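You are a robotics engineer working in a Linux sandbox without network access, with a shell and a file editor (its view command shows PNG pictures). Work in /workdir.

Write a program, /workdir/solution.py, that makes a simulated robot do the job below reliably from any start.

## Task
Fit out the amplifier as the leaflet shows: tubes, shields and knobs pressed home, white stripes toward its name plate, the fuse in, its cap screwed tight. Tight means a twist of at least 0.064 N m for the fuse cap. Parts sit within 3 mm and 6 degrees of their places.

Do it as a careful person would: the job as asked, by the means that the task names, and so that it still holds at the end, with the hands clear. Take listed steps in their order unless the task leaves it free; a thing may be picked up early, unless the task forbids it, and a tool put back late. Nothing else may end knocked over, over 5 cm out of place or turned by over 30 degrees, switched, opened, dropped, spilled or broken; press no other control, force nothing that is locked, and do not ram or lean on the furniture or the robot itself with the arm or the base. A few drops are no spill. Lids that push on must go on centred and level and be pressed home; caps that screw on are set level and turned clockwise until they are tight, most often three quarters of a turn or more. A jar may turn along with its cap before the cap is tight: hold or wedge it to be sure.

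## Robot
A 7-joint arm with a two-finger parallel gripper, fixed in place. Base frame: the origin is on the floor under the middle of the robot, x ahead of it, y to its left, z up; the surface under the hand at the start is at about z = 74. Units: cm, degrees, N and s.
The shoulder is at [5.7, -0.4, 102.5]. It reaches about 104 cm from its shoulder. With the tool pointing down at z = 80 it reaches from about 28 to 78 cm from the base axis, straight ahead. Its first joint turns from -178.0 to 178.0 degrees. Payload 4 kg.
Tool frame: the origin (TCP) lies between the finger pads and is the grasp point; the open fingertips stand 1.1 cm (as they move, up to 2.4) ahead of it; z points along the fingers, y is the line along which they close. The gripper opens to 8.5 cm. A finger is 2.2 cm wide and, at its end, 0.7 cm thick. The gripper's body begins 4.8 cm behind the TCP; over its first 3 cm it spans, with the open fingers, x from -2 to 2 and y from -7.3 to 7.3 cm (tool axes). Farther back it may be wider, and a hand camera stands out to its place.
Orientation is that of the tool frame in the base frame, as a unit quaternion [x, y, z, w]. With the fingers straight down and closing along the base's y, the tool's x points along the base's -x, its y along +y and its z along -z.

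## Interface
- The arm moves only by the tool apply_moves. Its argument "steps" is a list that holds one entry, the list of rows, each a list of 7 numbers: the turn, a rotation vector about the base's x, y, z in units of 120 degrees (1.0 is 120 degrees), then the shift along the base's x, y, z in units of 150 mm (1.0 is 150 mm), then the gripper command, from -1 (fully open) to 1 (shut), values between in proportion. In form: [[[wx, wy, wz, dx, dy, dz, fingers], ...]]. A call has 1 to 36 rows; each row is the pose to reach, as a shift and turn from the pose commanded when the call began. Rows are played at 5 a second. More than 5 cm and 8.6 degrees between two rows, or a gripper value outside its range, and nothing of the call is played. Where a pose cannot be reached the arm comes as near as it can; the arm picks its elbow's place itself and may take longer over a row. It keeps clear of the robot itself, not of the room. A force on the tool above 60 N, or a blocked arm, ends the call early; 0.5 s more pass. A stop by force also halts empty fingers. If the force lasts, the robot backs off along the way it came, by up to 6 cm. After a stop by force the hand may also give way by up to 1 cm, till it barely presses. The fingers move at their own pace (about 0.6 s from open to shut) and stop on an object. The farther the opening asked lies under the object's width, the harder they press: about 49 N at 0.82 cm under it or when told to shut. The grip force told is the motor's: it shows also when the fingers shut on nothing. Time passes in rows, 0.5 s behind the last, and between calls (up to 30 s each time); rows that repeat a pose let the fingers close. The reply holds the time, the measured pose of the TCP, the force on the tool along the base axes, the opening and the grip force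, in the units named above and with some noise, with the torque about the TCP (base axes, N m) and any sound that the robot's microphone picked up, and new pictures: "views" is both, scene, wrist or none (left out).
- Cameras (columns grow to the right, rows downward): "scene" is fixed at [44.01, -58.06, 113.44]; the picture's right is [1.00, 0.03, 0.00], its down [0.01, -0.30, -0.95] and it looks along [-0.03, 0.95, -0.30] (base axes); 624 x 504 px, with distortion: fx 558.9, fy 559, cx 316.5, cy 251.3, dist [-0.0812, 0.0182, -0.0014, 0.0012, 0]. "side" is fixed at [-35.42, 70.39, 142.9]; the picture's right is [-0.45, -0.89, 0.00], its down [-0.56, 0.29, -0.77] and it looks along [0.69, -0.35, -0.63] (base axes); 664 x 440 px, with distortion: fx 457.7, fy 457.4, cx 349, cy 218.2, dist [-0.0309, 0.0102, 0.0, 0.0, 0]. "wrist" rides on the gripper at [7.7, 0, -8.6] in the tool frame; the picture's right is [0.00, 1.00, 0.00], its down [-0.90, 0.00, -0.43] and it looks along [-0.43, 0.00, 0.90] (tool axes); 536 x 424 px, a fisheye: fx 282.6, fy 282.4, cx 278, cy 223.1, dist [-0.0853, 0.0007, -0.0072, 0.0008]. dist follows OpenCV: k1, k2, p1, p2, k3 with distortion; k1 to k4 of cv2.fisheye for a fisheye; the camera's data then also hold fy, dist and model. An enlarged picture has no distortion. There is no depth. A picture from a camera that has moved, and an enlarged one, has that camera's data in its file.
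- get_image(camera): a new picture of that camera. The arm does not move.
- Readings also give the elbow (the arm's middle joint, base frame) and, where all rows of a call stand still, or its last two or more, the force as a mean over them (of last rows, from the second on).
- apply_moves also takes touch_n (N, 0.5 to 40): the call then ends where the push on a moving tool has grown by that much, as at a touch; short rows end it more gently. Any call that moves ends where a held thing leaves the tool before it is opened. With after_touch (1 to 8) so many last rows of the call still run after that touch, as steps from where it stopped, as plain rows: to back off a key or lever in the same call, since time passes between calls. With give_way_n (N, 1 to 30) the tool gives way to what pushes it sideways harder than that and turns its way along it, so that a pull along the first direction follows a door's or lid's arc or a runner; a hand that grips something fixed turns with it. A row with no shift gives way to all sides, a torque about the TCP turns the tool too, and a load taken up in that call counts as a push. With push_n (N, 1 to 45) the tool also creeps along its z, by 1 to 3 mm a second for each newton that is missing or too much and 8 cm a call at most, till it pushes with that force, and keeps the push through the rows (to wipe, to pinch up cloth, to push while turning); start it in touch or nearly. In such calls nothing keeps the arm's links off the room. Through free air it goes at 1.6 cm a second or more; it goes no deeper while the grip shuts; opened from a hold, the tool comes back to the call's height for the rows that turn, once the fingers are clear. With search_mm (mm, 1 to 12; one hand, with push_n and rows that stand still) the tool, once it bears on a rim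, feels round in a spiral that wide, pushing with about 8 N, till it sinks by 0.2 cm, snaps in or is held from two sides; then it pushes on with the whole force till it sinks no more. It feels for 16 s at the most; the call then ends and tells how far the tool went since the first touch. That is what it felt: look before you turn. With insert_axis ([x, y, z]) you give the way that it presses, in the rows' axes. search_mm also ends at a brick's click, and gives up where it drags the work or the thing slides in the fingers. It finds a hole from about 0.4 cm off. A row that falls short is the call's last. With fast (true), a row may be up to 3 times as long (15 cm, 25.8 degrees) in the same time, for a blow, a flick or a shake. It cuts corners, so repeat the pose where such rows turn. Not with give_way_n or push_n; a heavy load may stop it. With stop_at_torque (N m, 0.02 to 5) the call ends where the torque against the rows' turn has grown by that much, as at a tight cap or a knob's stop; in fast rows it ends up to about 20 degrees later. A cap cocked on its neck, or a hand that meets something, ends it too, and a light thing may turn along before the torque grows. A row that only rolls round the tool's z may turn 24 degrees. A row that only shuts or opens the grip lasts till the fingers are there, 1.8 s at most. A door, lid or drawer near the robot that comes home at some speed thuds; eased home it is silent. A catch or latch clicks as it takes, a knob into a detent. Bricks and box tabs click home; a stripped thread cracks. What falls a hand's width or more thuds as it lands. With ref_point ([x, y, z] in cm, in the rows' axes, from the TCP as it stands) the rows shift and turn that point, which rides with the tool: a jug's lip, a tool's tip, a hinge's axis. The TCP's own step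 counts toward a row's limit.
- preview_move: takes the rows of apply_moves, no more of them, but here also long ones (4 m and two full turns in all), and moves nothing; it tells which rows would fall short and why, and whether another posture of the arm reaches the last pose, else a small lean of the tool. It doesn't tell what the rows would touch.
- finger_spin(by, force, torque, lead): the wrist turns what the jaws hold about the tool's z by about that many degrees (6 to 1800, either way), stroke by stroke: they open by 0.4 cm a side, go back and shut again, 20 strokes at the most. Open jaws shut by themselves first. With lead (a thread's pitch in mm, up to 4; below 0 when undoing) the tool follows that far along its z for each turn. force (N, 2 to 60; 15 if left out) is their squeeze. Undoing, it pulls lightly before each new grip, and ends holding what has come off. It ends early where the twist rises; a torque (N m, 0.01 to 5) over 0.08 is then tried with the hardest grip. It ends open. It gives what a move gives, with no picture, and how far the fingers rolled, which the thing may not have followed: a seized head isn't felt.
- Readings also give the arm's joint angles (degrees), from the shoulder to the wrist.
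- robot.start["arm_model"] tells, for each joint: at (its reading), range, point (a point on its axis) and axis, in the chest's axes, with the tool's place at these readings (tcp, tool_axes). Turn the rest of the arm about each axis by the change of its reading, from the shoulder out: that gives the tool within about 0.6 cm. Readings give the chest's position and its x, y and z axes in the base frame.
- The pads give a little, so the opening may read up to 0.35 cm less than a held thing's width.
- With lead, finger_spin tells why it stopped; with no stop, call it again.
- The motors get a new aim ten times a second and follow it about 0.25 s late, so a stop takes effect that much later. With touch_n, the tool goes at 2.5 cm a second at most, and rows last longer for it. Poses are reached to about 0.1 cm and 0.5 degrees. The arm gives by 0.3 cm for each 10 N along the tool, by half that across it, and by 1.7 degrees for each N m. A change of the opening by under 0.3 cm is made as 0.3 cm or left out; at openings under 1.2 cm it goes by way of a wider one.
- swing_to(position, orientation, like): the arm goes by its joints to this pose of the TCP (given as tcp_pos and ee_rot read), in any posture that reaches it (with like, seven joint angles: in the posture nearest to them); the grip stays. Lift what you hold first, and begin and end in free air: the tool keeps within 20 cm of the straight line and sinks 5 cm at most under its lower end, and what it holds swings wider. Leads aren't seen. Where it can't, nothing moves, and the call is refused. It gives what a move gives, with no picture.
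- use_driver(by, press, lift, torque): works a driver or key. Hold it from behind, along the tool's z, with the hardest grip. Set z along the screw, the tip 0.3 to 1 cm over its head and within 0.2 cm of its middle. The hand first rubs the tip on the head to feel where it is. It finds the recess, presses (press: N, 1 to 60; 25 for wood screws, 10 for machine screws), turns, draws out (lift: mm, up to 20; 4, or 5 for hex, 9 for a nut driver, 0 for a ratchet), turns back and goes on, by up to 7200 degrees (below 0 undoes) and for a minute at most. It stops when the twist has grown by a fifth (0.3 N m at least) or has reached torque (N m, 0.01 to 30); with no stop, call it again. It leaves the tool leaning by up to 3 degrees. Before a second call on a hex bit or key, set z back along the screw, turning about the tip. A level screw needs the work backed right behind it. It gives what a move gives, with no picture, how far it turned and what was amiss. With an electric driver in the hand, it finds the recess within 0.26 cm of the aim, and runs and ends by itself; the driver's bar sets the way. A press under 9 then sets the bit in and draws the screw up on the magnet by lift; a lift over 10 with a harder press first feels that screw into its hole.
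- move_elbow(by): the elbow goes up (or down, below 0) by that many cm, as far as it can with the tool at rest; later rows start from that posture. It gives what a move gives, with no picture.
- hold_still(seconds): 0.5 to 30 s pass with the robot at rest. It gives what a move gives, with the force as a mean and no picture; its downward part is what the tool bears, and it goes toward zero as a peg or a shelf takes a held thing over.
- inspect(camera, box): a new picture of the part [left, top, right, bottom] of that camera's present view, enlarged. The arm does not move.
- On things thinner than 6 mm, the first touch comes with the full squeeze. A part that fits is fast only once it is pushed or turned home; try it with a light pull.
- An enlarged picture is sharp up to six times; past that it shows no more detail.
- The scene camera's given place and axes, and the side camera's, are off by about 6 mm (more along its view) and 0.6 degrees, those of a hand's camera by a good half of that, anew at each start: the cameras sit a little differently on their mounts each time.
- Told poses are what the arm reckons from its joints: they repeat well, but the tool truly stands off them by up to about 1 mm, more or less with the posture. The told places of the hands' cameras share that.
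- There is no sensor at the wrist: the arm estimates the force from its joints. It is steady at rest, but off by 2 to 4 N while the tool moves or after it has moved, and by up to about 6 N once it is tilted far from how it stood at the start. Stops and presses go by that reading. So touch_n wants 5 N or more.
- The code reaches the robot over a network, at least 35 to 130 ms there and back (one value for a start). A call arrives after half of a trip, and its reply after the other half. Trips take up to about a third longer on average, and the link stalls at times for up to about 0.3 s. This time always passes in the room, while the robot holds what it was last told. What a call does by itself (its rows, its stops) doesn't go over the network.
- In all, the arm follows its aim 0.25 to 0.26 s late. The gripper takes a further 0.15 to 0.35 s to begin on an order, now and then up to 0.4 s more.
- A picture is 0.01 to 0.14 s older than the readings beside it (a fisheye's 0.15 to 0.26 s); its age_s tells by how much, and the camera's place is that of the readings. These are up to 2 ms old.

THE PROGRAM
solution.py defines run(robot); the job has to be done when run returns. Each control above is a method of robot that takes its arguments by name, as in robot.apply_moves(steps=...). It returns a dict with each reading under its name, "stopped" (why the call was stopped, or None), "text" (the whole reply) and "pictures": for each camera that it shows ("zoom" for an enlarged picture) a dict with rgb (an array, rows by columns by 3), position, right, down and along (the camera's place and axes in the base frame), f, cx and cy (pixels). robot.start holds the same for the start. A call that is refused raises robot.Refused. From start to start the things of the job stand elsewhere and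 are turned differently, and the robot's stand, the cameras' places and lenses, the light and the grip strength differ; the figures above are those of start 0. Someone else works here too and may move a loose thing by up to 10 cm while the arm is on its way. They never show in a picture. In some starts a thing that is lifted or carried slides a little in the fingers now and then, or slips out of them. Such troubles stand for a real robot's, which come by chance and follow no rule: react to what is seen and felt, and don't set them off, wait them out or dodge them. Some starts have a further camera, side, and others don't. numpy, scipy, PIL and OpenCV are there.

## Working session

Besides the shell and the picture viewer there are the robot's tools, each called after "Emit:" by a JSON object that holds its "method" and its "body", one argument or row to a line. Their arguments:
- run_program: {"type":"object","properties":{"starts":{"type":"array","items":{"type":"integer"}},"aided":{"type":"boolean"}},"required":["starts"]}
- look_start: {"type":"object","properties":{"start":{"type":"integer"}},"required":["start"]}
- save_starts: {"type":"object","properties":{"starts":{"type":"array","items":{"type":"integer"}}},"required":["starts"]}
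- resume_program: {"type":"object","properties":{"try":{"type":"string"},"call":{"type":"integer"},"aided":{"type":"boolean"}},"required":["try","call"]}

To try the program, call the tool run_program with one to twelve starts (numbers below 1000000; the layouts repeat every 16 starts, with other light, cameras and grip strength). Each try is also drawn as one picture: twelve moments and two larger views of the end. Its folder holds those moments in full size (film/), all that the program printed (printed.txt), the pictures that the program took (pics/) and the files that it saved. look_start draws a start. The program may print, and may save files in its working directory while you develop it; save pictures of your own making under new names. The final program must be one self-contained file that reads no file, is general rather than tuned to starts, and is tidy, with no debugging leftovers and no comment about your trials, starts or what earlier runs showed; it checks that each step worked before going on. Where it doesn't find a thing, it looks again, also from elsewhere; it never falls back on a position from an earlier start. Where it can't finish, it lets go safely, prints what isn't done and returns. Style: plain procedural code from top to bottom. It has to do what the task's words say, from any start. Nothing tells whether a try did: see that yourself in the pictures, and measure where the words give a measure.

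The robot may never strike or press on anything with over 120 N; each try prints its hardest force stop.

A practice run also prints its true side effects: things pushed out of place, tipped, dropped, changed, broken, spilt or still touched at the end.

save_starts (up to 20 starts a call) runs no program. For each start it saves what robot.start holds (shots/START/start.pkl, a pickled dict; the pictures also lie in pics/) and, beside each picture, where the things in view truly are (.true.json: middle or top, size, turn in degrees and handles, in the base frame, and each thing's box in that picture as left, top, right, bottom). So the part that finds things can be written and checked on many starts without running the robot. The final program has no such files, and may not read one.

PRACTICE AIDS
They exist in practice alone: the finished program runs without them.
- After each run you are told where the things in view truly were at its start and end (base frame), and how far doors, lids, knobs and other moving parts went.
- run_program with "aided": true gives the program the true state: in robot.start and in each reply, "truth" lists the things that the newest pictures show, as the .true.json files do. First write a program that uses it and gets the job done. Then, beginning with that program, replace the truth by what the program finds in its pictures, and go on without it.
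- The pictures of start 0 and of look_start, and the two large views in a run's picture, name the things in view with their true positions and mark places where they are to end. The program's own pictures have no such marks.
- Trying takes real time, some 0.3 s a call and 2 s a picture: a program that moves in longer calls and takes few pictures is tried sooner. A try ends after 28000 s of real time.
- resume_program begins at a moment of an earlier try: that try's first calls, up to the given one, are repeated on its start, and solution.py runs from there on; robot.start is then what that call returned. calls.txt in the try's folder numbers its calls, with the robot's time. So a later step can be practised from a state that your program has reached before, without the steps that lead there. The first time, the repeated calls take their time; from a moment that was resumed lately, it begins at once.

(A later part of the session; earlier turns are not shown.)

Emit:
{"method": "run_program", "body": {
  "starts": [0,1,2,3,4,5,6,7]
}}

```text
start 0: the program ran to its end; ended at 150 s after 100 calls; force stops 0; side effects: none; picture: runs/011_start0/film.png
truly, at the start (base frame, cm): glass fuse middle [57.6, 4.6, 76.8], turned -45.0 degrees; rectifier tube middle [8.3, 66.1, 75.6], turned 136.0 degrees; black power tube middle [13.1, 49.1, 80.6], turned -45.0 degrees; black power tube middle [23.7, 59.8, 80.6], turned -45.0 degrees; small glass tube middle [18.0, 44.2, 78.7], turned -45.0 degrees; tube shield middle [46.6, 7.6, 76.6], turned -136.0 degrees; small glass tube middle [23.3, 49.5, 78.7], turned -45.0 degrees; tube shield middle [52.3, 1.5, 76.6], turned -40.0 degrees; small glass tube middle [28.6, 54.8, 78.7], turned -45.0 degrees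; tube shield middle [68.3, 23.4, 76.6], turned 139.0 degrees; control knob middle [55.1, 17.0, 76.1], turned -36.0 degrees; control knob middle [70.4, 28.3, 74.9], turned 139.0 degrees; fuse cap middle [69.9, 6.9, 75.5], turned -49.0 degrees; amplifier chassis middle [40.7, 32.2, 81.2], turned -45.0 degrees; amplifier board middle [40.7, 32.2, 75.3], turned -45.0 degrees
truly, at the end (base frame, cm): glass fuse middle [57.6, 4.6, 76.8], turned -45.0 degrees; rectifier tube middle [8.3, 66.1, 75.6], turned 136.0 degrees; black power tube middle [13.1, 49.1, 80.6], turned -45.0 degrees; black power tube middle [23.7, 59.8, 80.6], turned -45.0 degrees; small glass tube middle [18.0, 44.2, 78.7], turned -45.0 degrees; tube shield middle [46.6, 7.6, 76.6], turned -136.0 degrees; small glass tube middle [23.3, 49.5, 78.7], turned -45.0 degrees; tube shield middle [52.3, 1.5, 76.6], turned -40.0 degrees; small glass tube middle [28.6, 54.8, 78.7], turned -45.0 degrees; tube shield middle [68.3, 23.4, 76.6], turned 139.0 degrees; control knob middle [55.1, 17.0, 76.1], turned -36.0 degrees; control knob middle [70.4, 28.3, 74.9], turned 139.0 degrees; fuse cap middle [69.9, 6.9, 75.5], turned -49.0 degrees; amplifier chassis middle [40.7, 32.2, 81.2], turned -45.0 degrees; amplifier leaflet middle [56.9, 61.3, 87.3], turned -51.0 degrees; amplifier board middle [40.7, 32.2, 75.3], turned -45.0 degrees
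missing [] cpu 30

start 1: the program ran to its end; ended at 157 s after 101 calls; force stops 0; side effects: none; picture: runs/011_start1/film.png
truly, at the start (base frame, cm): glass fuse middle [47.0, 15.2, 76.8], turned -45.0 degrees; rectifier tube middle [0.6, 77.2, 75.6], turned -42.0 degrees; black power tube middle [2.5, 59.8, 80.6], turned -45.0 degrees; black power tube middle [13.1, 70.4, 80.6], turned -45.0 degrees; small glass tube middle [7.4, 54.8, 78.7], turned -45.0 degrees; tube shield middle [43.3, 23.0, 76.6], turned -180.0 degrees; small glass tube middle [12.7, 60.1, 78.7], turned -45.0 degrees; tube shield middle [51.3, 25.1, 76.6], turned 104.0 degrees; small glass tube middle [18.0, 65.4, 78.7], turned -45.0 degrees; tube shield middle [50.8, 44.5, 75.4], turned 140.0 degrees; control knob middle [42.6, 14.7, 76.1], turned 41.0 degrees; control knob middle [57.3, 31.1, 76.1], turned 139.0 degrees; fuse cap middle [46.7, 6.7, 75.7], turned -43.0 degrees; amplifier chassis middle [30.0, 42.8, 81.2], turned -45.0 degrees; amplifier board middle [30.0, 42.8, 75.3], turned -45.0 degrees
truly, at the end (base frame, cm): glass fuse middle [47.0, 15.2, 76.8], turned -45.0 degrees; rectifier tube middle [0.6, 77.2, 75.6], turned -42.0 degrees; black power tube middle [2.5, 59.8, 80.6], turned -45.0 degrees; black power tube middle [13.1, 70.4, 80.6], turned -45.0 degrees; small glass tube middle [7.4, 54.8, 78.7], turned -45.0 degrees; tube shield middle [43.3, 23.0, 76.6], turned -180.0 degrees; small glass tube middle [12.7, 60.1, 78.7], turned -45.0 degrees; tube shield middle [51.3, 25.1, 76.6], turned 104.0 degrees; small glass tube middle [18.0, 65.4, 78.7], turned -45.0 degrees; tube shield middle [50.8, 44.5, 75.4], turned 140.0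 degrees; control knob middle [42.6, 14.7, 76.1], turned 41.0 degrees; control knob middle [57.3, 31.1, 76.1], turned 139.0 degrees; fuse cap middle [46.7, 6.7, 75.7], turned -43.0 degrees; amplifier board middle [30.0, 42.8, 75.3], turned -45.0 degrees; amplifier chassis middle [30.0, 42.8, 81.2], turned -45.0 degrees
missing [] cpu 31

start 2: the program ran to its end; ended at 232 s after 139 calls; force stops 0; side effects: none; picture: runs/011_start2/film.png
truly, at the start (base frame, cm): glass fuse middle [47.0, 15.2, 76.8], turned -45.0 degrees; rectifier tube middle [2.5, 74.9, 75.6], turned -61.0 degrees; black power tube middle [-11.8, 66.3, 75.6], turned -30.0 degrees; black power tube middle [13.1, 70.4, 80.6], turned -45.0 degrees; small glass tube middle [7.4, 54.8, 78.7], turned -45.0 degrees; tube shield middle [42.0, 10.9, 76.6], turned 163.0 degrees; small glass tube middle [12.7, 60.1, 78.7], turned -45.0 degrees; tube shield middle [47.4, 25.5, 78.4], turned -45.0 degrees; small glass tube middle [18.0, 65.4, 78.7], turned -45.0 degrees; tube shield middle [53.2, 33.6, 76.6], turned -110.0 degrees; control knob middle [37.5, 16.1, 76.1], turned -93.0 degrees; control knob middle [56.3, 23.4, 76.1], turned -51.0 degrees; fuse cap middle [43.3, 21.2, 76.3], turned -135.0 degrees; amplifier chassis middle [30.0, 42.8, 81.2], turned -45.0 degrees; amplifier board middle [30.0, 42.8, 75.3], turned -45.0 degrees
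truly, at the end (base frame, cm): glass fuse middle [47.0, 15.2, 76.8], turned -45.0 degrees; rectifier tube middle [2.5, 74.9, 75.6], turned -61.0 degrees; black power tube middle [-11.8, 66.3, 75.6], turned -30.0 degrees; black power tube middle [13.1, 70.4, 80.6], turned -45.0 degrees; small glass tube middle [7.4, 54.8, 78.7], turned -45.0 degrees; tube shield middle [42.0, 10.9, 76.6], turned 163.0 degrees; small glass tube middle [12.7, 60.1, 78.7], turned -45.0 degrees; tube shield middle [47.4, 25.5, 78.4], turned -45.0 degrees; tube shield middle [53.2, 33.6, 76.6], turned -110.0 degrees; control knob middle [37.5, 16.1, 76.1], turned -93.0 degrees; control knob middle [56.3, 23.4, 76.1], turned -51.0 degrees; fuse cap middle [43.3, 21.2, 76.3], turned -135.0 degrees; orange t-shirt middle [80.6, 19.2, 77.6], its own corners (two of the hem, then the upper outer ends) [[86.6, 13.9, 74.5], [80.9, 18.4, 74.5], [84.1, 29.6, 74.5], [79.1, 9.9, 74.5]], the middle of its top edge [76.3, 26.7, 74.9], 20% lying open; shirt basket middle [81.5, 19.6, 78.5], turned 45.0 degrees; amplifier chassis middle [30.0, 42.8, 81.2], turned -45.0 degrees; amplifier board middle [30.0, 42.8, 75.3], turned -45.0 degrees
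missing [] cpu 48

start 3: the program ran to its end; ended at 167 s after 105 calls; force stops 0; side effects: none; picture: runs/011_start3/film.png
truly, at the start (base frame, cm): glass fuse middle [47.0, 15.2, 76.8], turned -45.0 degrees; rectifier tube middle [4.5, 75.1, 75.6], turned -114.0 degrees; black power tube middle [6.5, 48.5, 76.8], turned -120.0 degrees; black power tube middle [13.1, 70.4, 80.6], turned -45.0 degrees; small glass tube middle [7.4, 54.8, 78.7], turned -45.0 degrees; tube shield middle [26.0, 28.6, 76.6], turned 30.0 degrees; small glass tube middle [12.7, 60.1, 78.7], turned -45.0 degrees; tube shield middle [44.4, 10.4, 76.6], turned 136.0 degrees; small glass tube middle [18.0, 65.4, 78.7], turned -45.0 degrees; tube shield middle [54.5, 34.7, 76.6], turned 40.0 degrees; control knob middle [37.5, 15.6, 76.1], turned -65.0 degrees; control knob middle [59.9, 37.6, 74.9], turned -120.0 degrees; fuse cap middle [30.5, 23.2, 76.3], turned -37.0 degrees; amplifier chassis middle [30.0, 42.8, 81.2], turned -45.0 degrees; amplifier board middle [30.0, 42.8, 75.3], turned -45.0 degrees
truly, at the end (base frame, cm): glass fuse middle [47.0, 15.2, 76.8], turned -45.0 degrees; rectifier tube middle [4.5, 75.1, 75.6], turned -114.0 degrees; black power tube middle [6.5, 48.5, 76.8], turned -120.0 degrees; black power tube middle [13.1, 70.4, 80.6], turned -45.0 degrees; small glass tube middle [7.4, 54.8, 78.7], turned -45.0 degrees; tube shield middle [26.0, 28.6, 76.6], turned 30.0 degrees; small glass tube middle [12.7, 60.1, 78.7], turned -45.0 degrees; tube shield middle [44.4, 10.4, 76.6], turned 136.0 degrees; small glass tube middle [18.0, 65.4, 78.7], turned -45.0 degrees; tube shield middle [54.5, 34.7, 76.6], turned 40.0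 degrees; control knob middle [37.5, 15.6, 76.1], turned -65.0 degrees; control knob middle [59.9, 37.6, 74.9], turned -120.0 degrees; fuse cap middle [30.5, 23.2, 76.3], turned -37.0 degrees; amplifier board middle [30.0, 42.8, 75.3], turned -45.0 degrees; amplifier chassis middle [30.0, 42.8, 81.2], turned -45.0 degrees; amplifier leaflet middle [46.4, 66.7, 87.3], turned -52.0 degrees
missing [] cpu 41

start 4: the program ran to its end; ended at 169 s after 108 calls; force stops 0; side effects: none; picture: runs/011_start4/film.png
truly, at the start (base frame, cm): glass fuse middle [47.0, 15.2, 76.8], turned -45.0 degrees; rectifier tube middle [4.5, 76.5, 75.6], turned 121.0 degrees; black power tube middle [-9.5, 69.2, 75.6], turned 138.0 degrees; black power tube middle [13.1, 70.4, 80.6], turned -45.0 degrees; small glass tube middle [7.4, 54.8, 78.7], turned -45.0 degrees; tube shield middle [45.7, 22.7, 76.6], turned -44.0 degrees; small glass tube middle [12.7, 60.1, 78.7], turned -45.0 degrees; tube shield middle [36.8, 16.6, 76.6], turned 14.0 degrees; small glass tube middle [18.0, 65.4, 78.7], turned -45.0 degrees; tube shield middle [42.4, 58.0, 75.4], turned -108.0 degrees; control knob middle [28.8, 20.8, 75.1], turned 112.0 degrees; control knob middle [47.4, 47.5, 74.9], turned -157.0 degrees; fuse cap middle [53.4, 23.1, 76.3], turned 9.0 degrees; amplifier chassis middle [30.1, 42.8, 81.2], turned -45.0 degrees; amplifier board middle [30.1, 42.8, 75.3], turned -45.0 degrees
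truly, at the end (base frame, cm): glass fuse middle [47.0, 15.2, 76.8], turned -45.0 degrees; rectifier tube middle [4.5, 76.5, 75.6], turned 121.0 degrees; black power tube middle [-9.5, 69.2, 75.6], turned 138.0 degrees; black power tube middle [13.1, 70.4, 80.6], turned -45.0 degrees; small glass tube middle [7.4, 54.8, 78.7], turned -45.0 degrees; tube shield middle [45.7, 22.7, 76.6], turned -44.0 degrees; small glass tube middle [12.7, 60.1, 78.7], turned -45.0 degrees; tube shield middle [36.8, 16.6, 76.6], turned 14.0 degrees; small glass tube middle [18.0, 65.4, 78.7], turned -45.0 degrees; tube shield middle [42.4, 58.0, 75.4], turned -108.0 degrees; control knob middle [28.8, 20.8, 75.1], turned 112.0 degrees; control knob middle [47.4, 47.5, 74.9], turned -157.0 degrees; fuse cap middle [53.4, 23.1, 76.3], turned 9.0 degrees; vinyl record middle [-55.4, 69.6, 88.1], turned -25.0 degrees
missing [] cpu 41

start 5: the program ran to its end; ended at 290 s after 185 calls; force stops 0; side effects: none; picture: runs/011_start5/film.png
truly, at the start (base frame, cm): glass fuse middle [44.0, -22.5, 76.8], turned -90.0 degrees; rectifier tube middle [58.2, 49.6, 75.6], turned 89.0 degrees; black power tube middle [37.8, 25.6, 76.8], turned -164.0 degrees; black power tube middle [59.0, 40.5, 80.6], turned -90.0 degrees; small glass tube middle [44.0, 33.5, 78.7], turned -90.0 degrees; tube shield middle [51.3, -16.5, 76.6], turned -54.0 degrees; small glass tube middle [51.5, 33.5, 78.7], turned -90.0 degrees; tube shield middle [38.3, -15.2, 76.6], turned 121.0 degrees; small glass tube middle [59.0, 33.5, 78.7], turned -90.0 degrees; tube shield middle [64.1, -12.3, 76.6], turned 21.0 degrees; control knob middle [42.0, -29.7, 75.1], turned -8.0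 degrees; control knob middle [64.1, -22.0, 76.1], turned 10.0 degrees; fuse cap middle [39.5, -22.6, 76.3], turned -123.0 degrees; amplifier chassis middle [51.5, 9.0, 81.2], turned -90.0 degrees; amplifier board middle [51.5, 9.0, 75.3], turned -90.0 degrees
truly, at the end (base frame, cm): glass fuse middle [44.0, -22.5, 76.8], turned -90.0 degrees; rectifier tube middle [58.2, 49.6, 75.6], turned 89.0 degrees; black power tube middle [37.8, 25.6, 76.8], turned -164.0 degrees; black power tube middle [59.0, 40.5, 80.6], turned -90.0 degrees; small glass tube middle [44.0, 33.5, 78.7], turned -90.0 degrees; tube shield middle [51.3, -16.5, 76.6], turned -54.0 degrees; small glass tube middle [51.5, 33.5, 78.7], turned -90.0 degrees; tube shield middle [38.3, -15.2, 76.6], turned 121.0 degrees; small glass tube middle [59.0, 33.5, 78.7], turned -90.0 degrees; tube shield middle [64.1, -12.3, 76.6], turned 21.0 degrees; control knob middle [42.0, -29.7, 75.1], turned -8.0 degrees; control knob middle [64.1, -22.0, 76.1], turned 10.0 degrees; fuse cap middle [39.5, -22.6, 76.3], turned -123.0 degrees; amplifier board middle [51.5, 9.0, 75.3], turned -90.0 degrees; amplifier chassis middle [51.5, 9.0, 81.2], turned -90.0 degrees; amplifier leaflet middle [81.6, 7.5, 87.3], turned -97.0 degrees
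missing ['power tube'] cpu 64

start 6: the program ran to its end; ended at 176 s after 110 calls; force stops 0; side effects: none; picture: runs/011_start6/film.png
truly, at the start (base frame, cm): glass fuse middle [34.0, -32.5, 76.8], turned -90.0 degrees; rectifier tube middle [46.2, 44.6, 75.6], turned -93.0 degrees; black power tube middle [27.8, 19.4, 76.8], turned 88.0 degrees; black power tube middle [49.0, 30.5, 80.6], turned -90.0 degrees; small glass tube middle [34.0, 23.5, 78.7], turned -90.0 degrees; tube shield middle [30.8, -21.5, 76.6], turned 141.0 degrees; small glass tube middle [41.5, 23.5, 78.7], turned -90.0 degrees; tube shield middle [27.8, -34.2, 76.6], turned 132.0 degrees; small glass tube middle [49.0, 23.5, 78.7], turned -90.0 degrees; tube shield middle [58.4, -28.8, 75.4], turned -33.0 degrees; control knob middle [45.0, -36.6, 76.1], turned 127.0 degrees; control knob middle [57.0, -20.5, 74.9], turned -96.0 degrees; fuse cap middle [44.3, -21.0, 76.3], turned 15.0 degrees; amplifier chassis middle [41.5, -1.0, 81.2], turned -90.0 degrees; amplifier board middle [41.5, -1.0, 75.3], turned -90.0 degrees; amplifier leaflet middle [72.6, 2.2, 87.3], turned -84.0 degrees
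truly, at the end (base frame, cm): glass fuse middle [34.0, -32.5, 76.8], turned -90.0 degrees; rectifier tube middle [46.2, 44.6, 75.6], turned -93.0 degrees; black power tube middle [27.8, 19.4, 76.8], turned 88.0 degrees; black power tube middle [49.0, 30.5, 80.6], turned -90.0 degrees; small glass tube middle [34.0, 23.5, 78.7], turned -90.0 degrees; tube shield middle [30.8, -21.5, 76.6], turned 141.0 degrees; small glass tube middle [41.5, 23.5, 78.7], turned -90.0 degrees; tube shield middle [27.8, -34.2, 76.6], turned 132.0 degrees; small glass tube middle [49.0, 23.5, 78.7], turned -90.0 degrees; tube shield middle [58.4, -28.8, 75.4], turned -33.0 degrees; control knob middle [45.0, -36.6, 76.1], turned 127.0 degrees; control knob middle [57.0, -20.5, 74.9], turned -96.0 degrees; fuse cap middle [44.3, -21.0, 76.3], turned 15.0 degrees; amplifier board middle [41.5, -1.0, 75.3], turned -90.0 degrees; amplifier chassis middle [41.5, -1.0, 81.2], turned -90.0 degrees
missing [] cpu 40

start 7: the program crashed; ended at 162 s after 97 calls; force stops 0; side effects: none; picture: runs/011_start7/film.png
truly, at the start (base frame, cm): glass fuse middle [4.6, -57.6, 76.8], turned -135.0 degrees; rectifier tube middle [65.9, -19.3, 75.6], turned -159.0 degrees; black power tube middle [57.9, 4.3, 75.6], turned -123.0 degrees; black power tube middle [59.8, -23.7, 80.6], turned -135.0 degrees; small glass tube middle [44.2, -18.0, 78.7], turned -135.0 degrees; tube shield middle [13.6, -39.7, 76.6], turned -24.0 degrees; small glass tube middle [49.5, -23.3, 78.7], turned -135.0 degrees; tube shield middle [14.4, -54.4, 76.6], turned 102.0 degrees; small glass tube middle [54.8, -28.6, 78.7], turned -135.0 degrees; tube shield middle [33.4, -59.1, 76.6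], turned 27.0 degrees; control knob middle [1.4, -53.2, 76.1], turned 38.0 degrees; control knob middle [22.4, -76.3, 74.9], turned -114.0 degrees; fuse cap middle [2.1, -46.1, 75.5], turned 139.0 degrees; amplifier chassis middle [32.2, -40.7, 81.2], turned -135.0 degrees; amplifier board middle [32.2, -40.7, 75.3], turned -135.0 degrees
truly, at the end (base frame, cm): glass fuse middle [4.6, -57.6, 76.8], turned -135.0 degrees; rectifier tube middle [65.9, -19.3, 75.6], turned -159.0 degrees; black power tube middle [57.9, 4.3, 75.6], turned -123.0 degrees; black power tube middle [59.8, -23.7, 80.6], turned -135.0 degrees; small glass tube middle [44.2, -18.0, 78.7], turned -135.0 degrees; tube shield middle [13.6, -39.7, 76.6], turned -24.0 degrees; small glass tube middle [49.5, -23.3, 78.7], turned -135.0 degrees; tube shield middle [14.4, -54.4, 76.6], turned 102.0 degrees; small glass tube middle [54.8, -28.6, 78.7], turned -135.0 degrees; tube shield middle [33.4, -59.1, 76.6], turned 27.0 degrees; control knob middle [1.4, -53.2, 76.1], turned 38.0 degrees; control knob middle [22.4, -76.3, 74.9], turned -114.0 degrees; fuse cap middle [2.1, -46.1, 75.5], turned 139.0 degrees
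Traceback (most recent call last):
  File "solution.py", line 1295, in run
    take_stock(job)
    ~~~~~~~~~~^^^^^
  File "solution.py", line 1114, in take_stock
    identify_parts(job, shots, *WORK_AREA, highest=78)
    ~~~~~~~~~~~~~~^^^^^^^^^^^^^^^^^^^^^^^^^^^^^^^^^^^^
  File "solution.py", line 1094, in identify_parts
    close.append(look_at(job, spot, 7.5, 25, earlier=close))
                 ~~~~~~~^^^^^^^^^^^^^^^^^^^^^^^^^^^^^^^^^^^
  File "solution.py", line 589, in look_at
    travel(job, tools[index])
    ~~~~~~^^^^^^^^^^^^^^^^^^^
  File "solution.py", line 486, in travel
    first, last, swing_joints = plan_way(job, target, joints[0])
                                ~~~~~~~~^^^^^^^^^^^^^^^^^^^^^^^^
  File "solution.py", line 476, in plan_way
    raise Trouble("no free way for the hand")
<run_path>.Trouble: no free way for the hand
```

```bash
cd /workdir && cat tmp/t8.py | head -40; for k in 2 5 7; do echo == $k; cat runs/011_start$k/log.txt; done; ls runs/011_start7; tail -5 runs/011_start7/calls.txt | cut -c1-300
```

```text
exec(open('/workdir/dev/off.py').read())
NAMES={'rectifier':'rectifier tube','power tube':'black power tube','small tube':'small glass tube','shield':'tube shield','fuse':'glass fuse','fuse cap':'fuse cap','knob':'control knob'}
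def bystanders(job,shots):
    F=find_polygon(job,shots[6:11],LEAFLET_FACE,np.arange(-30,30,1.0),np.arange(15,34,0.7),np.arange(-24,25,2))
    B=find_polygon(job,[shots[k] for k in (5,6,11)],BASKET_RIM,np.arange(44,66,0.8),np.arange(5,32,0.8),np.arange(-90,90,3.0))
    job.bystanders=[box(F@shift([0,0,74.4])@turn(EX,-30),(-21,21),(0,9),(-0.3,30.1)),box(B,(-12.6,12.6),(-15.6,15.6),(74,83))]
def versus(job,d,kind,frame):
    c=middle(SHAPES[kind],frame)
    t=min(d['truth'].values(),key=lambda t:np.linalg.norm(c-t['centre']))
    e=np.linalg.norm(c-t['centre'])
    return (t['name']==NAMES[kind] and e<0.8),f"{kind:10s} {place(inverse(job.amp),c)} tilt {tilt(frame):.0f}"+(f" | {t['name']} e={e:.2f} tilt {t.get('tilt')}" if e<3 else '')
if __name__=='__main__':
  for i in map(int,sys.argv[1:]):
    job,shots,d=load_pkl(f'/workdir/runs/010_start{i}/survey.pkl')
    bystanders(job,shots); t0=time.time()
    S=standing_sightings(job,shots[:10],['rectifier','power tube','small tube','fuse'])
    print(i,' '.join(f"{k[:3]}{'+' if versus(job,d,k,f)[0] else '-'}{m:.2f}" for m,k,f in S))
    for m,k,f in S:
        if versus(job,d,k,f)[0]: job.parts.append(SimpleNamespace(kind=k,shape=SHAPES[k],pose=f))
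    S=sightings(job,shots[:10],['rectifier','power tube']+['shield']*3+['fuse cap']+['knob']*2,(-56,-22),(56,26))
    print('time',round(time.time()-t0,1))
    acc=[]
    for m,k,f in S:
        ok,txt=versus(job,d,k,f)
        same=[a for a in acc if overlap(SHAPES[k],f,hull_drums(SHAPES[a[1]],a[2]))>0]
        if not same:
            acc.append((m,k,f))
            rivals=[(round(m2,2),k2,int(angle(f[:3,2],f2[:3,2]))) for m2,k2,f2 in S if overlap(SHAPES[k2],f2,hull_drums(SHAPES[k],f))>0 and (k2!=k or angle(f[:3,2],f2[:3,2])>25)][:2]
            if len(acc)<11: print('  ','+' if ok else '-',round(m,2),txt,[(float(a),b,c) for a,b,c in rivals])
== 2
  27.7 c5 amp [3.007e+01 4.285e+01 1.000e-02]
  86.5 c11 found small tube 0.63 foot [-24.52, 7.45, 75.88] tilt 0.2 az 40 spin -0.0
  86.5 c11 found small tube 0.61 foot [-24.53, -0.06, 75.89] tilt 0.1 az -140 spin -0.0
  86.5 c11 found power tube 0.58 foot [-31.46, 7.45, 75.58] tilt 0.5 az 167 spin 0.0
  86.5 c11 found small tube 0.57 foot [-24.55, -7.52, 75.89] tilt 0.6 az -41 spin 0.0
  86.5 c11 found fuse 0.41 foot [31.51, -7.48, 75.2] tilt 0.3 az 63 spin -0.0
  98.8 c17 found knob 0.62 foot [32.29, 4.83, 75.14] tilt 1.1 az 109 spin 45.0
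 111.0 c21 found fuse cap 0.57 foot [25.07, -7.3, 76.35] tilt 90.0 az 109 spin -71.7
 121.5 c25 found shield 0.72 foot [27.94, -14.94, 76.62] tilt 89.8 az 16 spin 16.9
 131.2 c29 found knob 0.67 foot [24.24, -13.58, 75.19] tilt 0.7 az 113 spin 45.0
 143.0 c32 found shield 0.66 foot [24.26, 7.02, 76.66] tilt 90.2 az 115 spin -64.0
 157.8 c36 found rectifier 0.55 foot [-43.27, -0.72, 75.62] tilt 89.6 az 74 spin 74.5
 180.6 c40 found power tube 0.58 foot [-47.5, -8.22, 75.54] tilt 89.4 az -75 spin -75.2
 232.0 c48 found shield 0.79 foot [24.52, 0.01, 75.19] tilt 0.2 az 140 spin 45.0
== 5
  28.5 c5 amp [ 5.146e+01  9.120e+00 -1.000e-02]
  80.1 c12 found small tube 0.68 foot [-24.5, -7.52, 75.9] tilt 0.0 az -96 spin -0.0
  80.1 c12 found small tube 0.56 foot [-24.5, 7.52, 75.9] tilt 0.2 az -71 spin 0.0
  80.1 c12 found small tube 0.53 foot [-24.5, -0.02, 75.91] tilt 0.3 az -167 spin -0.0
  80.1 c12 found power tube 0.5 foot [-31.48, 7.47, 75.59] tilt 0.3 az 144 spin 0.0
  80.1 c12 found fuse 0.4 foot [31.51, -7.49, 75.2] tilt 0.2 az 37 spin -0.0
  90.2 c17 found knob 0.73 foot [31.02, 12.61, 75.25] tilt 0.7 az 161 spin 89.9
  90.2 c17 found shield 0.35 foot [32.59, 13.91, 76.83] tilt 92.9 az -87 spin 95.8
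 101.2 c21 found shield 0.77 foot [20.14, 15.65, 76.8] tilt 90.3 az -69 spin 109.6
 112.3 c25 found shield 0.73 foot [28.33, 1.31, 76.67] tilt 90.1 az -152 spin 27.3
 131.9 c32 found knob 0.66 foot [37.77, -9.29, 75.31] tilt 100.5 az -9 spin 162.6
 142.6 c36 found fuse cap 0.7 foot [32.45, -13.17, 76.34] tilt 90.1 az 127 spin -56.0
 181.6 c46 found rectifier 0.53 foot [-40.48, 10.75, 75.58] tilt 89.3 az -91 spin -90.7
== 7
  29.4 c5 amp [ 3.205e+01 -4.068e+01  3.000e-02]
  86.3 c12 found small tube 0.64 foot [-24.51, -7.49, 75.9] tilt 0.3 az -53 spin 0.0
  86.3 c12 found small tube 0.59 foot [-24.5, -0.02, 75.91] tilt 0.1 az -67 spin 0.0
  86.3 c12 found fuse 0.58 foot [31.49, -7.49, 75.2] tilt 0.4 az 48 spin -0.0
  86.3 c12 found small tube 0.58 foot [-24.49, 7.5, 75.9] tilt 0.4 az -54 spin 0.0
  86.3 c12 found power tube 0.54 foot [-31.44, 7.46, 75.58] tilt 0.6 az 153 spin 0.0
  97.5 c17 found knob 0.79 foot [32.12, 18.29, 74.01] tilt 1.1 az -170 spin 135.0
 109.4 c22 found shield 0.72 foot [21.09, -5.86, 76.65] tilt 90.1 az 68 spin -114.7
 119.7 c25 found knob 0.77 foot [30.61, -12.91, 75.21] tilt 0.8 az 167 spin 135.0
 130.7 c29 found fuse cap 0.79 foot [25.16, -17.46, 77.01] tilt 179.6 az -96 spin -45.0
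 141.3 c33 found shield 0.69 foot [9.42, -14.68, 76.68] tilt 90.2 az 16 spin -163.1
 155.1 c36 found rectifier 0.38 foot [-37.36, 12.17, 74.74] tilt 76.5 az -115 spin -112.5
calls.txt
film
film.png
log.txt
pics
printed.txt
solution.py
93 155.1 s hold_still
94 155.2 s inspect
95 160.1 s apply_moves
96 161.5 s hold_still
97 161.6 s inspect
```

Emit:
{"method": "run_program", "body": {
  "starts": [8,9,10,11,12,13,14,15]
}}

```text
start 8: the program ran to its end; ended at 193 s after 111 calls; force stops 0; side effects: none; picture: runs/012_start8/film.png
truly, at the start (base frame, cm): rectifier tube middle [5.3, 74.4, 75.6], turned 14.0 degrees; black power tube middle [-0.4, 53.8, 76.8], turned 37.0 degrees; black power tube middle [13.1, 70.4, 80.6], turned -45.0 degrees; small glass tube middle [7.4, 54.8, 78.7], turned -45.0 degrees; tube shield middle [33.9, 19.8, 76.6], turned -29.0 degrees; small glass tube middle [12.7, 60.1, 78.7], turned -45.0 degrees; tube shield middle [38.6, 17.8, 76.6], turned -137.0 degrees; small glass tube middle [18.0, 65.4, 78.7], turned -45.0 degrees; tube shield middle [41.0, 59.9, 75.4], turned 107.0 degrees; control knob middle [47.3, 10.4, 76.1], turned 60.0 degrees; control knob middle [58.2, 31.6, 76.1], turned -19.0 degrees; fuse cap middle [39.6, 8.2, 75.1], turned -140.0 degrees
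truly, at the end (base frame, cm): glass fuse middle [47.0, 15.2, 76.8], turned -45.0 degrees; rectifier tube middle [5.3, 74.4, 75.6], turned 14.0 degrees; black power tube middle [-0.4, 53.8, 76.8], turned 37.0 degrees; black power tube middle [13.1, 70.4, 80.6], turned -45.0 degrees; small glass tube middle [7.4, 54.8, 78.7], turned -45.0 degrees; tube shield middle [33.9, 19.8, 76.6], turned -29.0 degrees; small glass tube middle [12.7, 60.1, 78.7], turned -45.0 degrees; tube shield middle [38.6, 17.8, 76.6], turned -137.0 degrees; small glass tube middle [18.0, 65.4, 78.7], turned -45.0 degrees; tube shield middle [41.0, 59.9, 75.4], turned 107.0 degrees; control knob middle [47.3, 10.4, 76.1], turned 60.0 degrees; control knob middle [58.2, 31.6, 76.1], turned -19.0 degrees; fuse cap middle [39.6, 8.2, 75.1], turned -140.0 degrees; amplifier chassis middle [30.0, 42.8, 81.2], turned -45.0 degrees; amplifier board middle [30.0, 42.8, 75.3], turned -45.0 degrees
missing [] cpu 45

start 9: the program ran to its end; ended at 169 s after 105 calls; force stops 0; side effects: none; picture: runs/012_start9/film.png
truly, at the start (base frame, cm): glass fuse middle [39.0, -32.5, 76.8], turned -90.0 degrees; rectifier tube middle [53.1, 38.2, 75.6], turned -86.0 degrees; black power tube middle [33.6, 24.7, 76.8], turned -177.0 degrees; black power tube middle [54.0, 30.5, 80.6], turned -90.0 degrees; small glass tube middle [39.0, 23.5, 78.7], turned -90.0 degrees; tube shield middle [33.0, 3.8, 76.6], turned -17.0 degrees; small glass tube middle [46.5, 23.5, 78.7], turned -90.0 degrees; tube shield middle [36.9, -22.4, 76.6], turned -168.0 degrees; small glass tube middle [54.0, 23.5, 78.7], turned -90.0 degrees; tube shield middle [64.5, -10.1, 75.4], turned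 -126.0 degrees; control knob middle [43.8, -31.5, 76.1], turned -134.0 degrees; control knob middle [54.1, -28.8, 76.1], turned 104.0 degrees; fuse cap middle [29.7, -30.9, 75.5], turned 178.0 degrees; amplifier chassis middle [46.5, -1.0, 81.2], turned -90.0 degrees; amplifier board middle [46.5, -1.0, 75.3], turned -90.0 degrees
truly, at the end (base frame, cm): glass fuse middle [39.0, -32.5, 76.8], turned -90.0 degrees; rectifier tube middle [53.1, 38.2, 75.6], turned -86.0 degrees; black power tube middle [33.6, 24.7, 76.8], turned -177.0 degrees; black power tube middle [54.0, 30.5, 80.6], turned -90.0 degrees; small glass tube middle [39.0, 23.5, 78.7], turned -90.0 degrees; tube shield middle [32.8, 3.9, 76.6], turned -21.0 degrees; small glass tube middle [46.5, 23.5, 78.7], turned -90.0 degrees; tube shield middle [36.9, -22.4, 76.6], turned -168.0 degrees; small glass tube middle [54.0, 23.5, 78.7], turned -90.0 degrees; tube shield middle [64.5, -10.1, 75.4], turned -126.0 degrees; control knob middle [43.8, -31.5, 76.1], turned -134.0 degrees; control knob middle [54.1, -28.8, 76.1], turned 104.0 degrees; fuse cap middle [29.7, -30.9, 75.5], turned 178.0 degrees; amplifier chassis middle [46.5, -1.0, 81.2], turned -90.0 degrees; amplifier board middle [46.5, -1.0, 75.3], turned -90.0 degrees
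missing [] cpu 41

start 10: the program ran to its end; ended at 172 s after 106 calls; force stops 0; side effects: none; picture: runs/012_start10/film.png
truly, at the start (base frame, cm): rectifier tube middle [17.1, 71.4, 75.6], turned -4.0 degrees; black power tube middle [18.3, 45.5, 76.8], turned 137.0 degrees; black power tube middle [23.7, 66.8, 80.6], turned -45.0 degrees; small glass tube middle [18.0, 51.3, 78.7], turned -45.0 degrees; tube shield middle [63.2, 6.4, 76.0], turned -157.0 degrees; small glass tube middle [23.3, 56.6, 78.7], turned -45.0 degrees; tube shield middle [66.5, 15.4, 76.6], turned 95.0 degrees; small glass tube middle [28.6, 61.9, 78.7], turned -45.0 degrees; tube shield middle [50.9, 54.0, 75.4], turned -95.0 degrees; control knob middle [60.2, 13.4, 76.1], turned -138.0 degrees; control knob middle [58.7, 39.3, 76.1], turned -50.0 degrees; fuse cap middle [47.4, 15.9, 76.4], turned 131.0 degrees; amplifier chassis middle [40.6, 39.3, 81.2], turned -45.0 degrees; amplifier board middle [40.6, 39.3, 75.3], turned -45.0 degrees; amplifier leaflet middle [62.6, 61.2, 87.3], turned -39.0 degrees
truly, at the end (base frame, cm): rectifier tube middle [17.1, 71.4, 75.6], turned -4.0 degrees; black power tube middle [18.3, 45.5, 76.8], turned 137.0 degrees; black power tube middle [23.7, 66.8, 80.6], turned -45.0 degrees; small glass tube middle [18.0, 51.3, 78.7], turned -45.0 degrees; tube shield middle [63.2, 6.4, 76.0], turned -157.0 degrees; small glass tube middle [23.3, 56.6, 78.7], turned -45.0 degrees; tube shield middle [66.5, 15.4, 76.6], turned 95.0 degrees; small glass tube middle [28.6, 61.9, 78.7], turned -45.0 degrees; tube shield middle [50.9, 54.0, 75.4], turned -95.0 degrees; control knob middle [60.2, 13.4, 76.1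], turned -138.0 degrees; control knob middle [58.7, 39.3, 76.1], turned -50.0 degrees; fuse cap middle [47.4, 15.9, 76.4], turned 131.0 degrees; amplifier board middle [40.6, 39.3, 75.3], turned -45.0 degrees; amplifier chassis middle [40.6, 39.3, 81.2], turned -45.0 degrees
missing [] cpu 45

start 11: the program ran to its end; ended at 177 s after 105 calls; force stops 0; side effects: none; picture: runs/012_start11/film.png
truly, at the start (base frame, cm): glass fuse middle [39.0, -27.5, 76.8], turned -90.0 degrees; rectifier tube middle [46.7, 43.8, 75.6], turned -74.0 degrees; black power tube middle [33.0, 30.8, 76.8], turned 0.0 degrees; black power tube middle [54.0, 35.5, 80.6], turned -90.0 degrees; small glass tube middle [39.0, 28.5, 78.7], turned -90.0 degrees; tube shield middle [32.7, -12.7, 76.6], turned 146.0 degrees; small glass tube middle [46.5, 28.5, 78.7], turned -90.0 degrees; tube shield middle [48.0, -22.1, 76.6], turned -62.0 degrees; small glass tube middle [54.0, 28.5, 78.7], turned -90.0 degrees; tube shield middle [55.7, -17.0, 76.6], turned 153.0 degrees; control knob middle [38.0, -31.4, 76.1], turned -100.0 degrees; control knob middle [65.5, -20.5, 74.9], turned -73.0 degrees; fuse cap middle [48.9, -31.7, 76.3], turned -81.0 degrees; orange t-shirt middle [65.6, -48.5, 77.6], its own corners (two of the hem, then the upper outer ends) [[66.0, -56.4, 74.5], [65.2, -49.2, 74.5], [75.4, -43.6, 74.5], [57.9, -54.0, 74.5]], the middle of its top edge [67.8, -40.1, 74.9], 20% lying open; shirt basket middle [66.5, -48.8, 78.5], turned 0.0 degrees
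truly, at the end (base frame, cm): glass fuse middle [39.0, -27.5, 76.8], turned -90.0 degrees; rectifier tube middle [46.7, 43.8, 75.6], turned -74.0 degrees; black power tube middle [33.0, 30.8, 76.8], turned 0.0 degrees; black power tube middle [54.0, 35.5, 80.6], turned -90.0 degrees; small glass tube middle [39.0, 28.5, 78.7], turned -90.0 degrees; tube shield middle [32.7, -12.7, 76.6], turned 146.0 degrees; small glass tube middle [46.5, 28.5, 78.7], turned -90.0 degrees; tube shield middle [48.0, -22.1, 76.6], turned -62.0 degrees; small glass tube middle [54.0, 28.5, 78.7], turned -90.0 degrees; tube shield middle [55.7, -17.0, 76.6], turned 153.0 degrees; control knob middle [38.0, -31.4, 76.1], turned -100.0 degrees; control knob middle [65.5, -20.5, 74.9], turned -73.0 degrees; fuse cap middle [48.9, -31.7, 76.3], turned -81.0 degrees; amplifier board middle [46.5, 4.0, 75.3], turned -90.0 degrees; amplifier chassis middle [46.5, 4.0, 81.2], turned -90.0 degrees
missing [] cpu 42

start 12: the program ran to its end; ended at 174 s after 106 calls; force stops 0; side effects: none; picture: runs/012_start12/film.png
truly, at the start (base frame, cm): glass fuse middle [39.0, -22.5, 76.8], turned -90.0 degrees; rectifier tube middle [49.6, 48.4, 75.6], turned 60.0 degrees; black power tube middle [33.1, 36.9, 76.8], turned 11.0 degrees; black power tube middle [54.0, 40.5, 80.6], turned -90.0 degrees; small glass tube middle [39.0, 33.5, 78.7], turned -90.0 degrees; tube shield middle [33.4, -16.7, 76.6], turned 177.0 degrees; small glass tube middle [46.5, 33.5, 78.7], turned -90.0 degrees; tube shield middle [44.4, -23.4, 76.6], turned -19.0 degrees; small glass tube middle [54.0, 33.5, 78.7], turned -90.0 degrees; tube shield middle [64.1, -16.4, 75.4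], turned 2.0 degrees; control knob middle [41.0, -16.6, 76.1], turned 175.0 degrees; control knob middle [62.6, 5.4, 74.9], turned -101.0 degrees; fuse cap middle [33.5, -25.6, 76.3], turned -29.0 degrees; orange t-shirt middle [65.6, -43.5, 77.6], its own corners (two of the hem, then the upper outer ends) [[66.0, -51.4, 74.5], [65.2, -44.2, 74.5], [75.4, -38.6, 74.5], [57.9, -49.0, 74.5]], the middle of its top edge [67.9, -35.1, 74.9], 20% lying open; shirt basket middle [66.5, -43.8, 78.5], turned 0.0 degrees; amplifier chassis middle [46.5, 9.0, 81.2], turned -90.0 degrees
truly, at the end (base frame, cm): glass fuse middle [39.0, -22.5, 76.8], turned -90.0 degrees; rectifier tube middle [49.6, 48.4, 75.6], turned 60.0 degrees; black power tube middle [33.1, 36.9, 76.8], turned 11.0 degrees; black power tube middle [54.0, 40.5, 80.6], turned -90.0 degrees; small glass tube middle [39.0, 33.5, 78.7], turned -90.0 degrees; tube shield middle [33.4, -16.7, 76.6], turned 177.0 degrees; small glass tube middle [46.5, 33.5, 78.7], turned -90.0 degrees; tube shield middle [44.4, -23.4, 76.6], turned -19.0 degrees; small glass tube middle [54.0, 33.5, 78.7], turned -90.0 degrees; tube shield middle [64.1, -16.4, 75.4], turned 2.0 degrees; control knob middle [41.0, -16.6, 76.1], turned 175.0 degrees; control knob middle [62.6, 5.4, 74.9], turned -101.0 degrees; fuse cap middle [33.5, -25.6, 76.3], turned -29.0 degrees; amplifier board middle [46.5, 9.0, 75.3], turned -90.0 degrees; amplifier chassis middle [46.5, 9.0, 81.2], turned -90.0 degrees; amplifier leaflet middle [79.5, 15.5, 87.3], turned -91.0 degrees
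missing [] cpu 44

start 13: the program ran to its end; ended at 245 s after 145 calls; force stops 0; side effects: none; picture: runs/012_start13/film.png
truly, at the start (base frame, cm): rectifier tube middle [18.6, 71.5, 75.6], turned 141.0 degrees; black power tube middle [10.3, 50.6, 76.8], turned -134.0 degrees; black power tube middle [23.7, 66.8, 80.6], turned -45.0 degrees; small glass tube middle [18.0, 51.3, 78.7], turned -45.0 degrees; tube shield middle [38.4, 22.8, 76.6], turned 83.0 degrees; small glass tube middle [23.3, 56.6, 78.7], turned -45.0 degrees; tube shield middle [31.3, 30.5, 76.6], turned 45.0 degrees; small glass tube middle [28.6, 61.9, 78.7], turned -45.0 degrees; tube shield middle [61.5, 45.1, 75.4], turned -134.0 degrees; control knob middle [49.1, 18.3, 76.1], turned 69.0 degrees; control knob middle [54.0, 47.8, 75.5], turned 44.0 degrees; fuse cap middle [67.4, -2.4, 75.2], turned 136.0 degrees; amplifier chassis middle [40.6, 39.3, 81.2], turned -45.0 degrees; amplifier board middle [40.6, 39.3, 75.3], turned -45.0 degrees
truly, at the end (base frame, cm): glass fuse middle [57.6, 11.7, 76.8], turned -45.0 degrees; rectifier tube middle [18.6, 71.5, 75.6], turned 141.0 degrees; black power tube middle [10.3, 50.6, 76.8], turned -134.0 degrees; black power tube middle [23.7, 66.8, 80.6], turned -45.0 degrees; small glass tube middle [18.0, 51.3, 78.7], turned -45.0 degrees; tube shield middle [38.4, 22.8, 76.6], turned 83.0 degrees; small glass tube middle [23.3, 56.6, 78.7], turned -45.0 degrees; tube shield middle [31.3, 30.5, 76.6], turned 45.0 degrees; small glass tube middle [28.6, 61.9, 78.7], turned -45.0 degrees; tube shield middle [61.5, 45.1, 75.4], turned -134.0 degrees; control knob middle [49.1, 18.3, 76.1], turned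 69.0 degrees; control knob middle [54.0, 47.8, 75.5], turned 44.0 degrees; fuse cap middle [67.4, -2.4, 75.2], turned 136.0 degrees; amplifier chassis middle [40.6, 39.3, 81.2], turned -45.0 degrees; orange t-shirt middle [91.2, 15.7, 77.6], its own corners (two of the hem, then the upper outer ends) [[97.2, 10.4, 74.5], [91.5, 14.9, 74.5], [94.7, 26.1, 74.5], [89.7, 6.3, 74.5]], the middle of its top edge [86.9, 23.2, 74.9], 20% lying open; shirt basket middle [92.1, 16.1, 78.5], turned 45.0 degrees
missing ['fuse'] cpu 50

start 14: the program ran to its end; ended at 183 s after 115 calls; force stops 0; side effects: none; picture: runs/012_start14/film.png
truly, at the start (base frame, cm): glass fuse middle [54.1, 15.2, 76.8], turned -45.0 degrees; rectifier tube middle [11.6, 80.5, 75.6], turned 157.0 degrees; black power tube middle [-4.8, 65.9, 75.6], turned -28.0 degrees; black power tube middle [20.1, 70.4, 80.6], turned -45.0 degrees; small glass tube middle [14.5, 54.8, 78.7], turned -45.0 degrees; tube shield middle [52.9, 10.3, 76.6], turned 25.0 degrees; small glass tube middle [19.8, 60.1, 78.7], turned -45.0 degrees; tube shield middle [56.7, 25.8, 76.6], turned 57.0 degrees; small glass tube middle [25.1, 65.4, 78.7], turned -45.0 degrees; tube shield middle [65.3, 33.2, 76.6], turned 22.0 degrees; control knob middle [36.3, 24.7, 76.1], turned -142.0 degrees; control knob middle [59.2, 40.3, 76.1], turned -30.0 degrees; fuse cap middle [48.0, 25.2, 76.3], turned -84.0 degrees
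truly, at the end (base frame, cm): glass fuse middle [54.1, 15.2, 76.8], turned -45.0 degrees; rectifier tube middle [11.6, 80.5, 75.6], turned 157.0 degrees; black power tube middle [-4.8, 65.9, 75.6], turned -28.0 degrees; black power tube middle [20.1, 70.4, 80.6], turned -45.0 degrees; small glass tube middle [14.5, 54.8, 78.7], turned -45.0 degrees; tube shield middle [52.9, 10.3, 76.6], turned 25.0 degrees; small glass tube middle [19.8, 60.1, 78.7], turned -45.0 degrees; tube shield middle [56.7, 25.8, 76.6], turned 57.0 degrees; small glass tube middle [25.1, 65.4, 78.7], turned -45.0 degrees; tube shield middle [65.3, 33.2, 76.6], turned 22.0 degrees; control knob middle [36.3, 24.7, 76.1], turned -142.0 degrees; control knob middle [59.2, 40.3, 76.1], turned -30.0 degrees; fuse cap middle [48.0, 25.2, 76.3], turned -84.0 degrees; amplifier board middle [37.1, 42.8, 75.3], turned -45.0 degrees; amplifier chassis middle [37.1, 42.8, 81.2], turned -45.0 degrees
missing [] cpu 44

start 15: the program ran to its end; ended at 189 s after 116 calls; force stops 0; side effects: none; picture: runs/012_start15/film.png
truly, at the start (base frame, cm): glass fuse middle [47.0, 15.2, 76.8], turned -45.0 degrees; rectifier tube middle [7.1, 77.6, 75.6], turned 111.0 degrees; black power tube middle [-5.6, 57.1, 76.5], turned 158.0 degrees; black power tube middle [13.1, 70.4, 80.6], turned -45.0 degrees; small glass tube middle [7.4, 54.8, 78.7], turned -45.0 degrees; tube shield middle [32.9, 21.0, 76.6], turned 101.0 degrees; small glass tube middle [12.7, 60.1, 78.7], turned -45.0 degrees; tube shield middle [36.9, 14.7, 76.4], turned -87.0 degrees; small glass tube middle [18.0, 65.4, 78.7], turned -45.0 degrees; tube shield middle [54.4, 32.9, 76.6], turned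 -143.0 degrees; control knob middle [42.8, 19.0, 76.1], turned -61.0 degrees; control knob middle [62.6, 36.0, 74.9], turned -121.0 degrees; fuse cap middle [48.8, 7.9, 75.5], turned -35.0 degrees; amplifier chassis middle [30.0, 42.8, 81.2], turned -45.0 degrees; amplifier board middle [30.0, 42.8, 75.3], turned -45.0 degrees
truly, at the end (base frame, cm): glass fuse middle [47.0, 15.2, 76.8], turned -45.0 degrees; rectifier tube middle [7.1, 77.6, 75.6], turned 111.0 degrees; black power tube middle [-5.6, 57.1, 76.5], turned 158.0 degrees; black power tube middle [13.1, 70.4, 80.6], turned -45.0 degrees; small glass tube middle [7.4, 54.8, 78.7], turned -45.0 degrees; tube shield middle [32.9, 21.0, 76.6], turned 101.0 degrees; small glass tube middle [12.7, 60.1, 78.7], turned -45.0 degrees; tube shield middle [36.9, 14.7, 76.4], turned -87.0 degrees; small glass tube middle [18.0, 65.4, 78.7], turned -45.0 degrees; tube shield middle [54.4, 32.9, 76.6], turned -143.0 degrees; control knob middle [42.8, 19.0, 76.1], turned -61.0 degrees; control knob middle [62.6, 36.0, 74.9], turned -121.0 degrees; fuse cap middle [48.8, 7.9, 75.5], turned -35.0 degrees; amplifier board middle [30.0, 42.8, 75.3], turned -45.0 degrees; amplifier chassis middle [30.0, 42.8, 81.2], turned -45.0 degrees
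missing [] cpu 47
```

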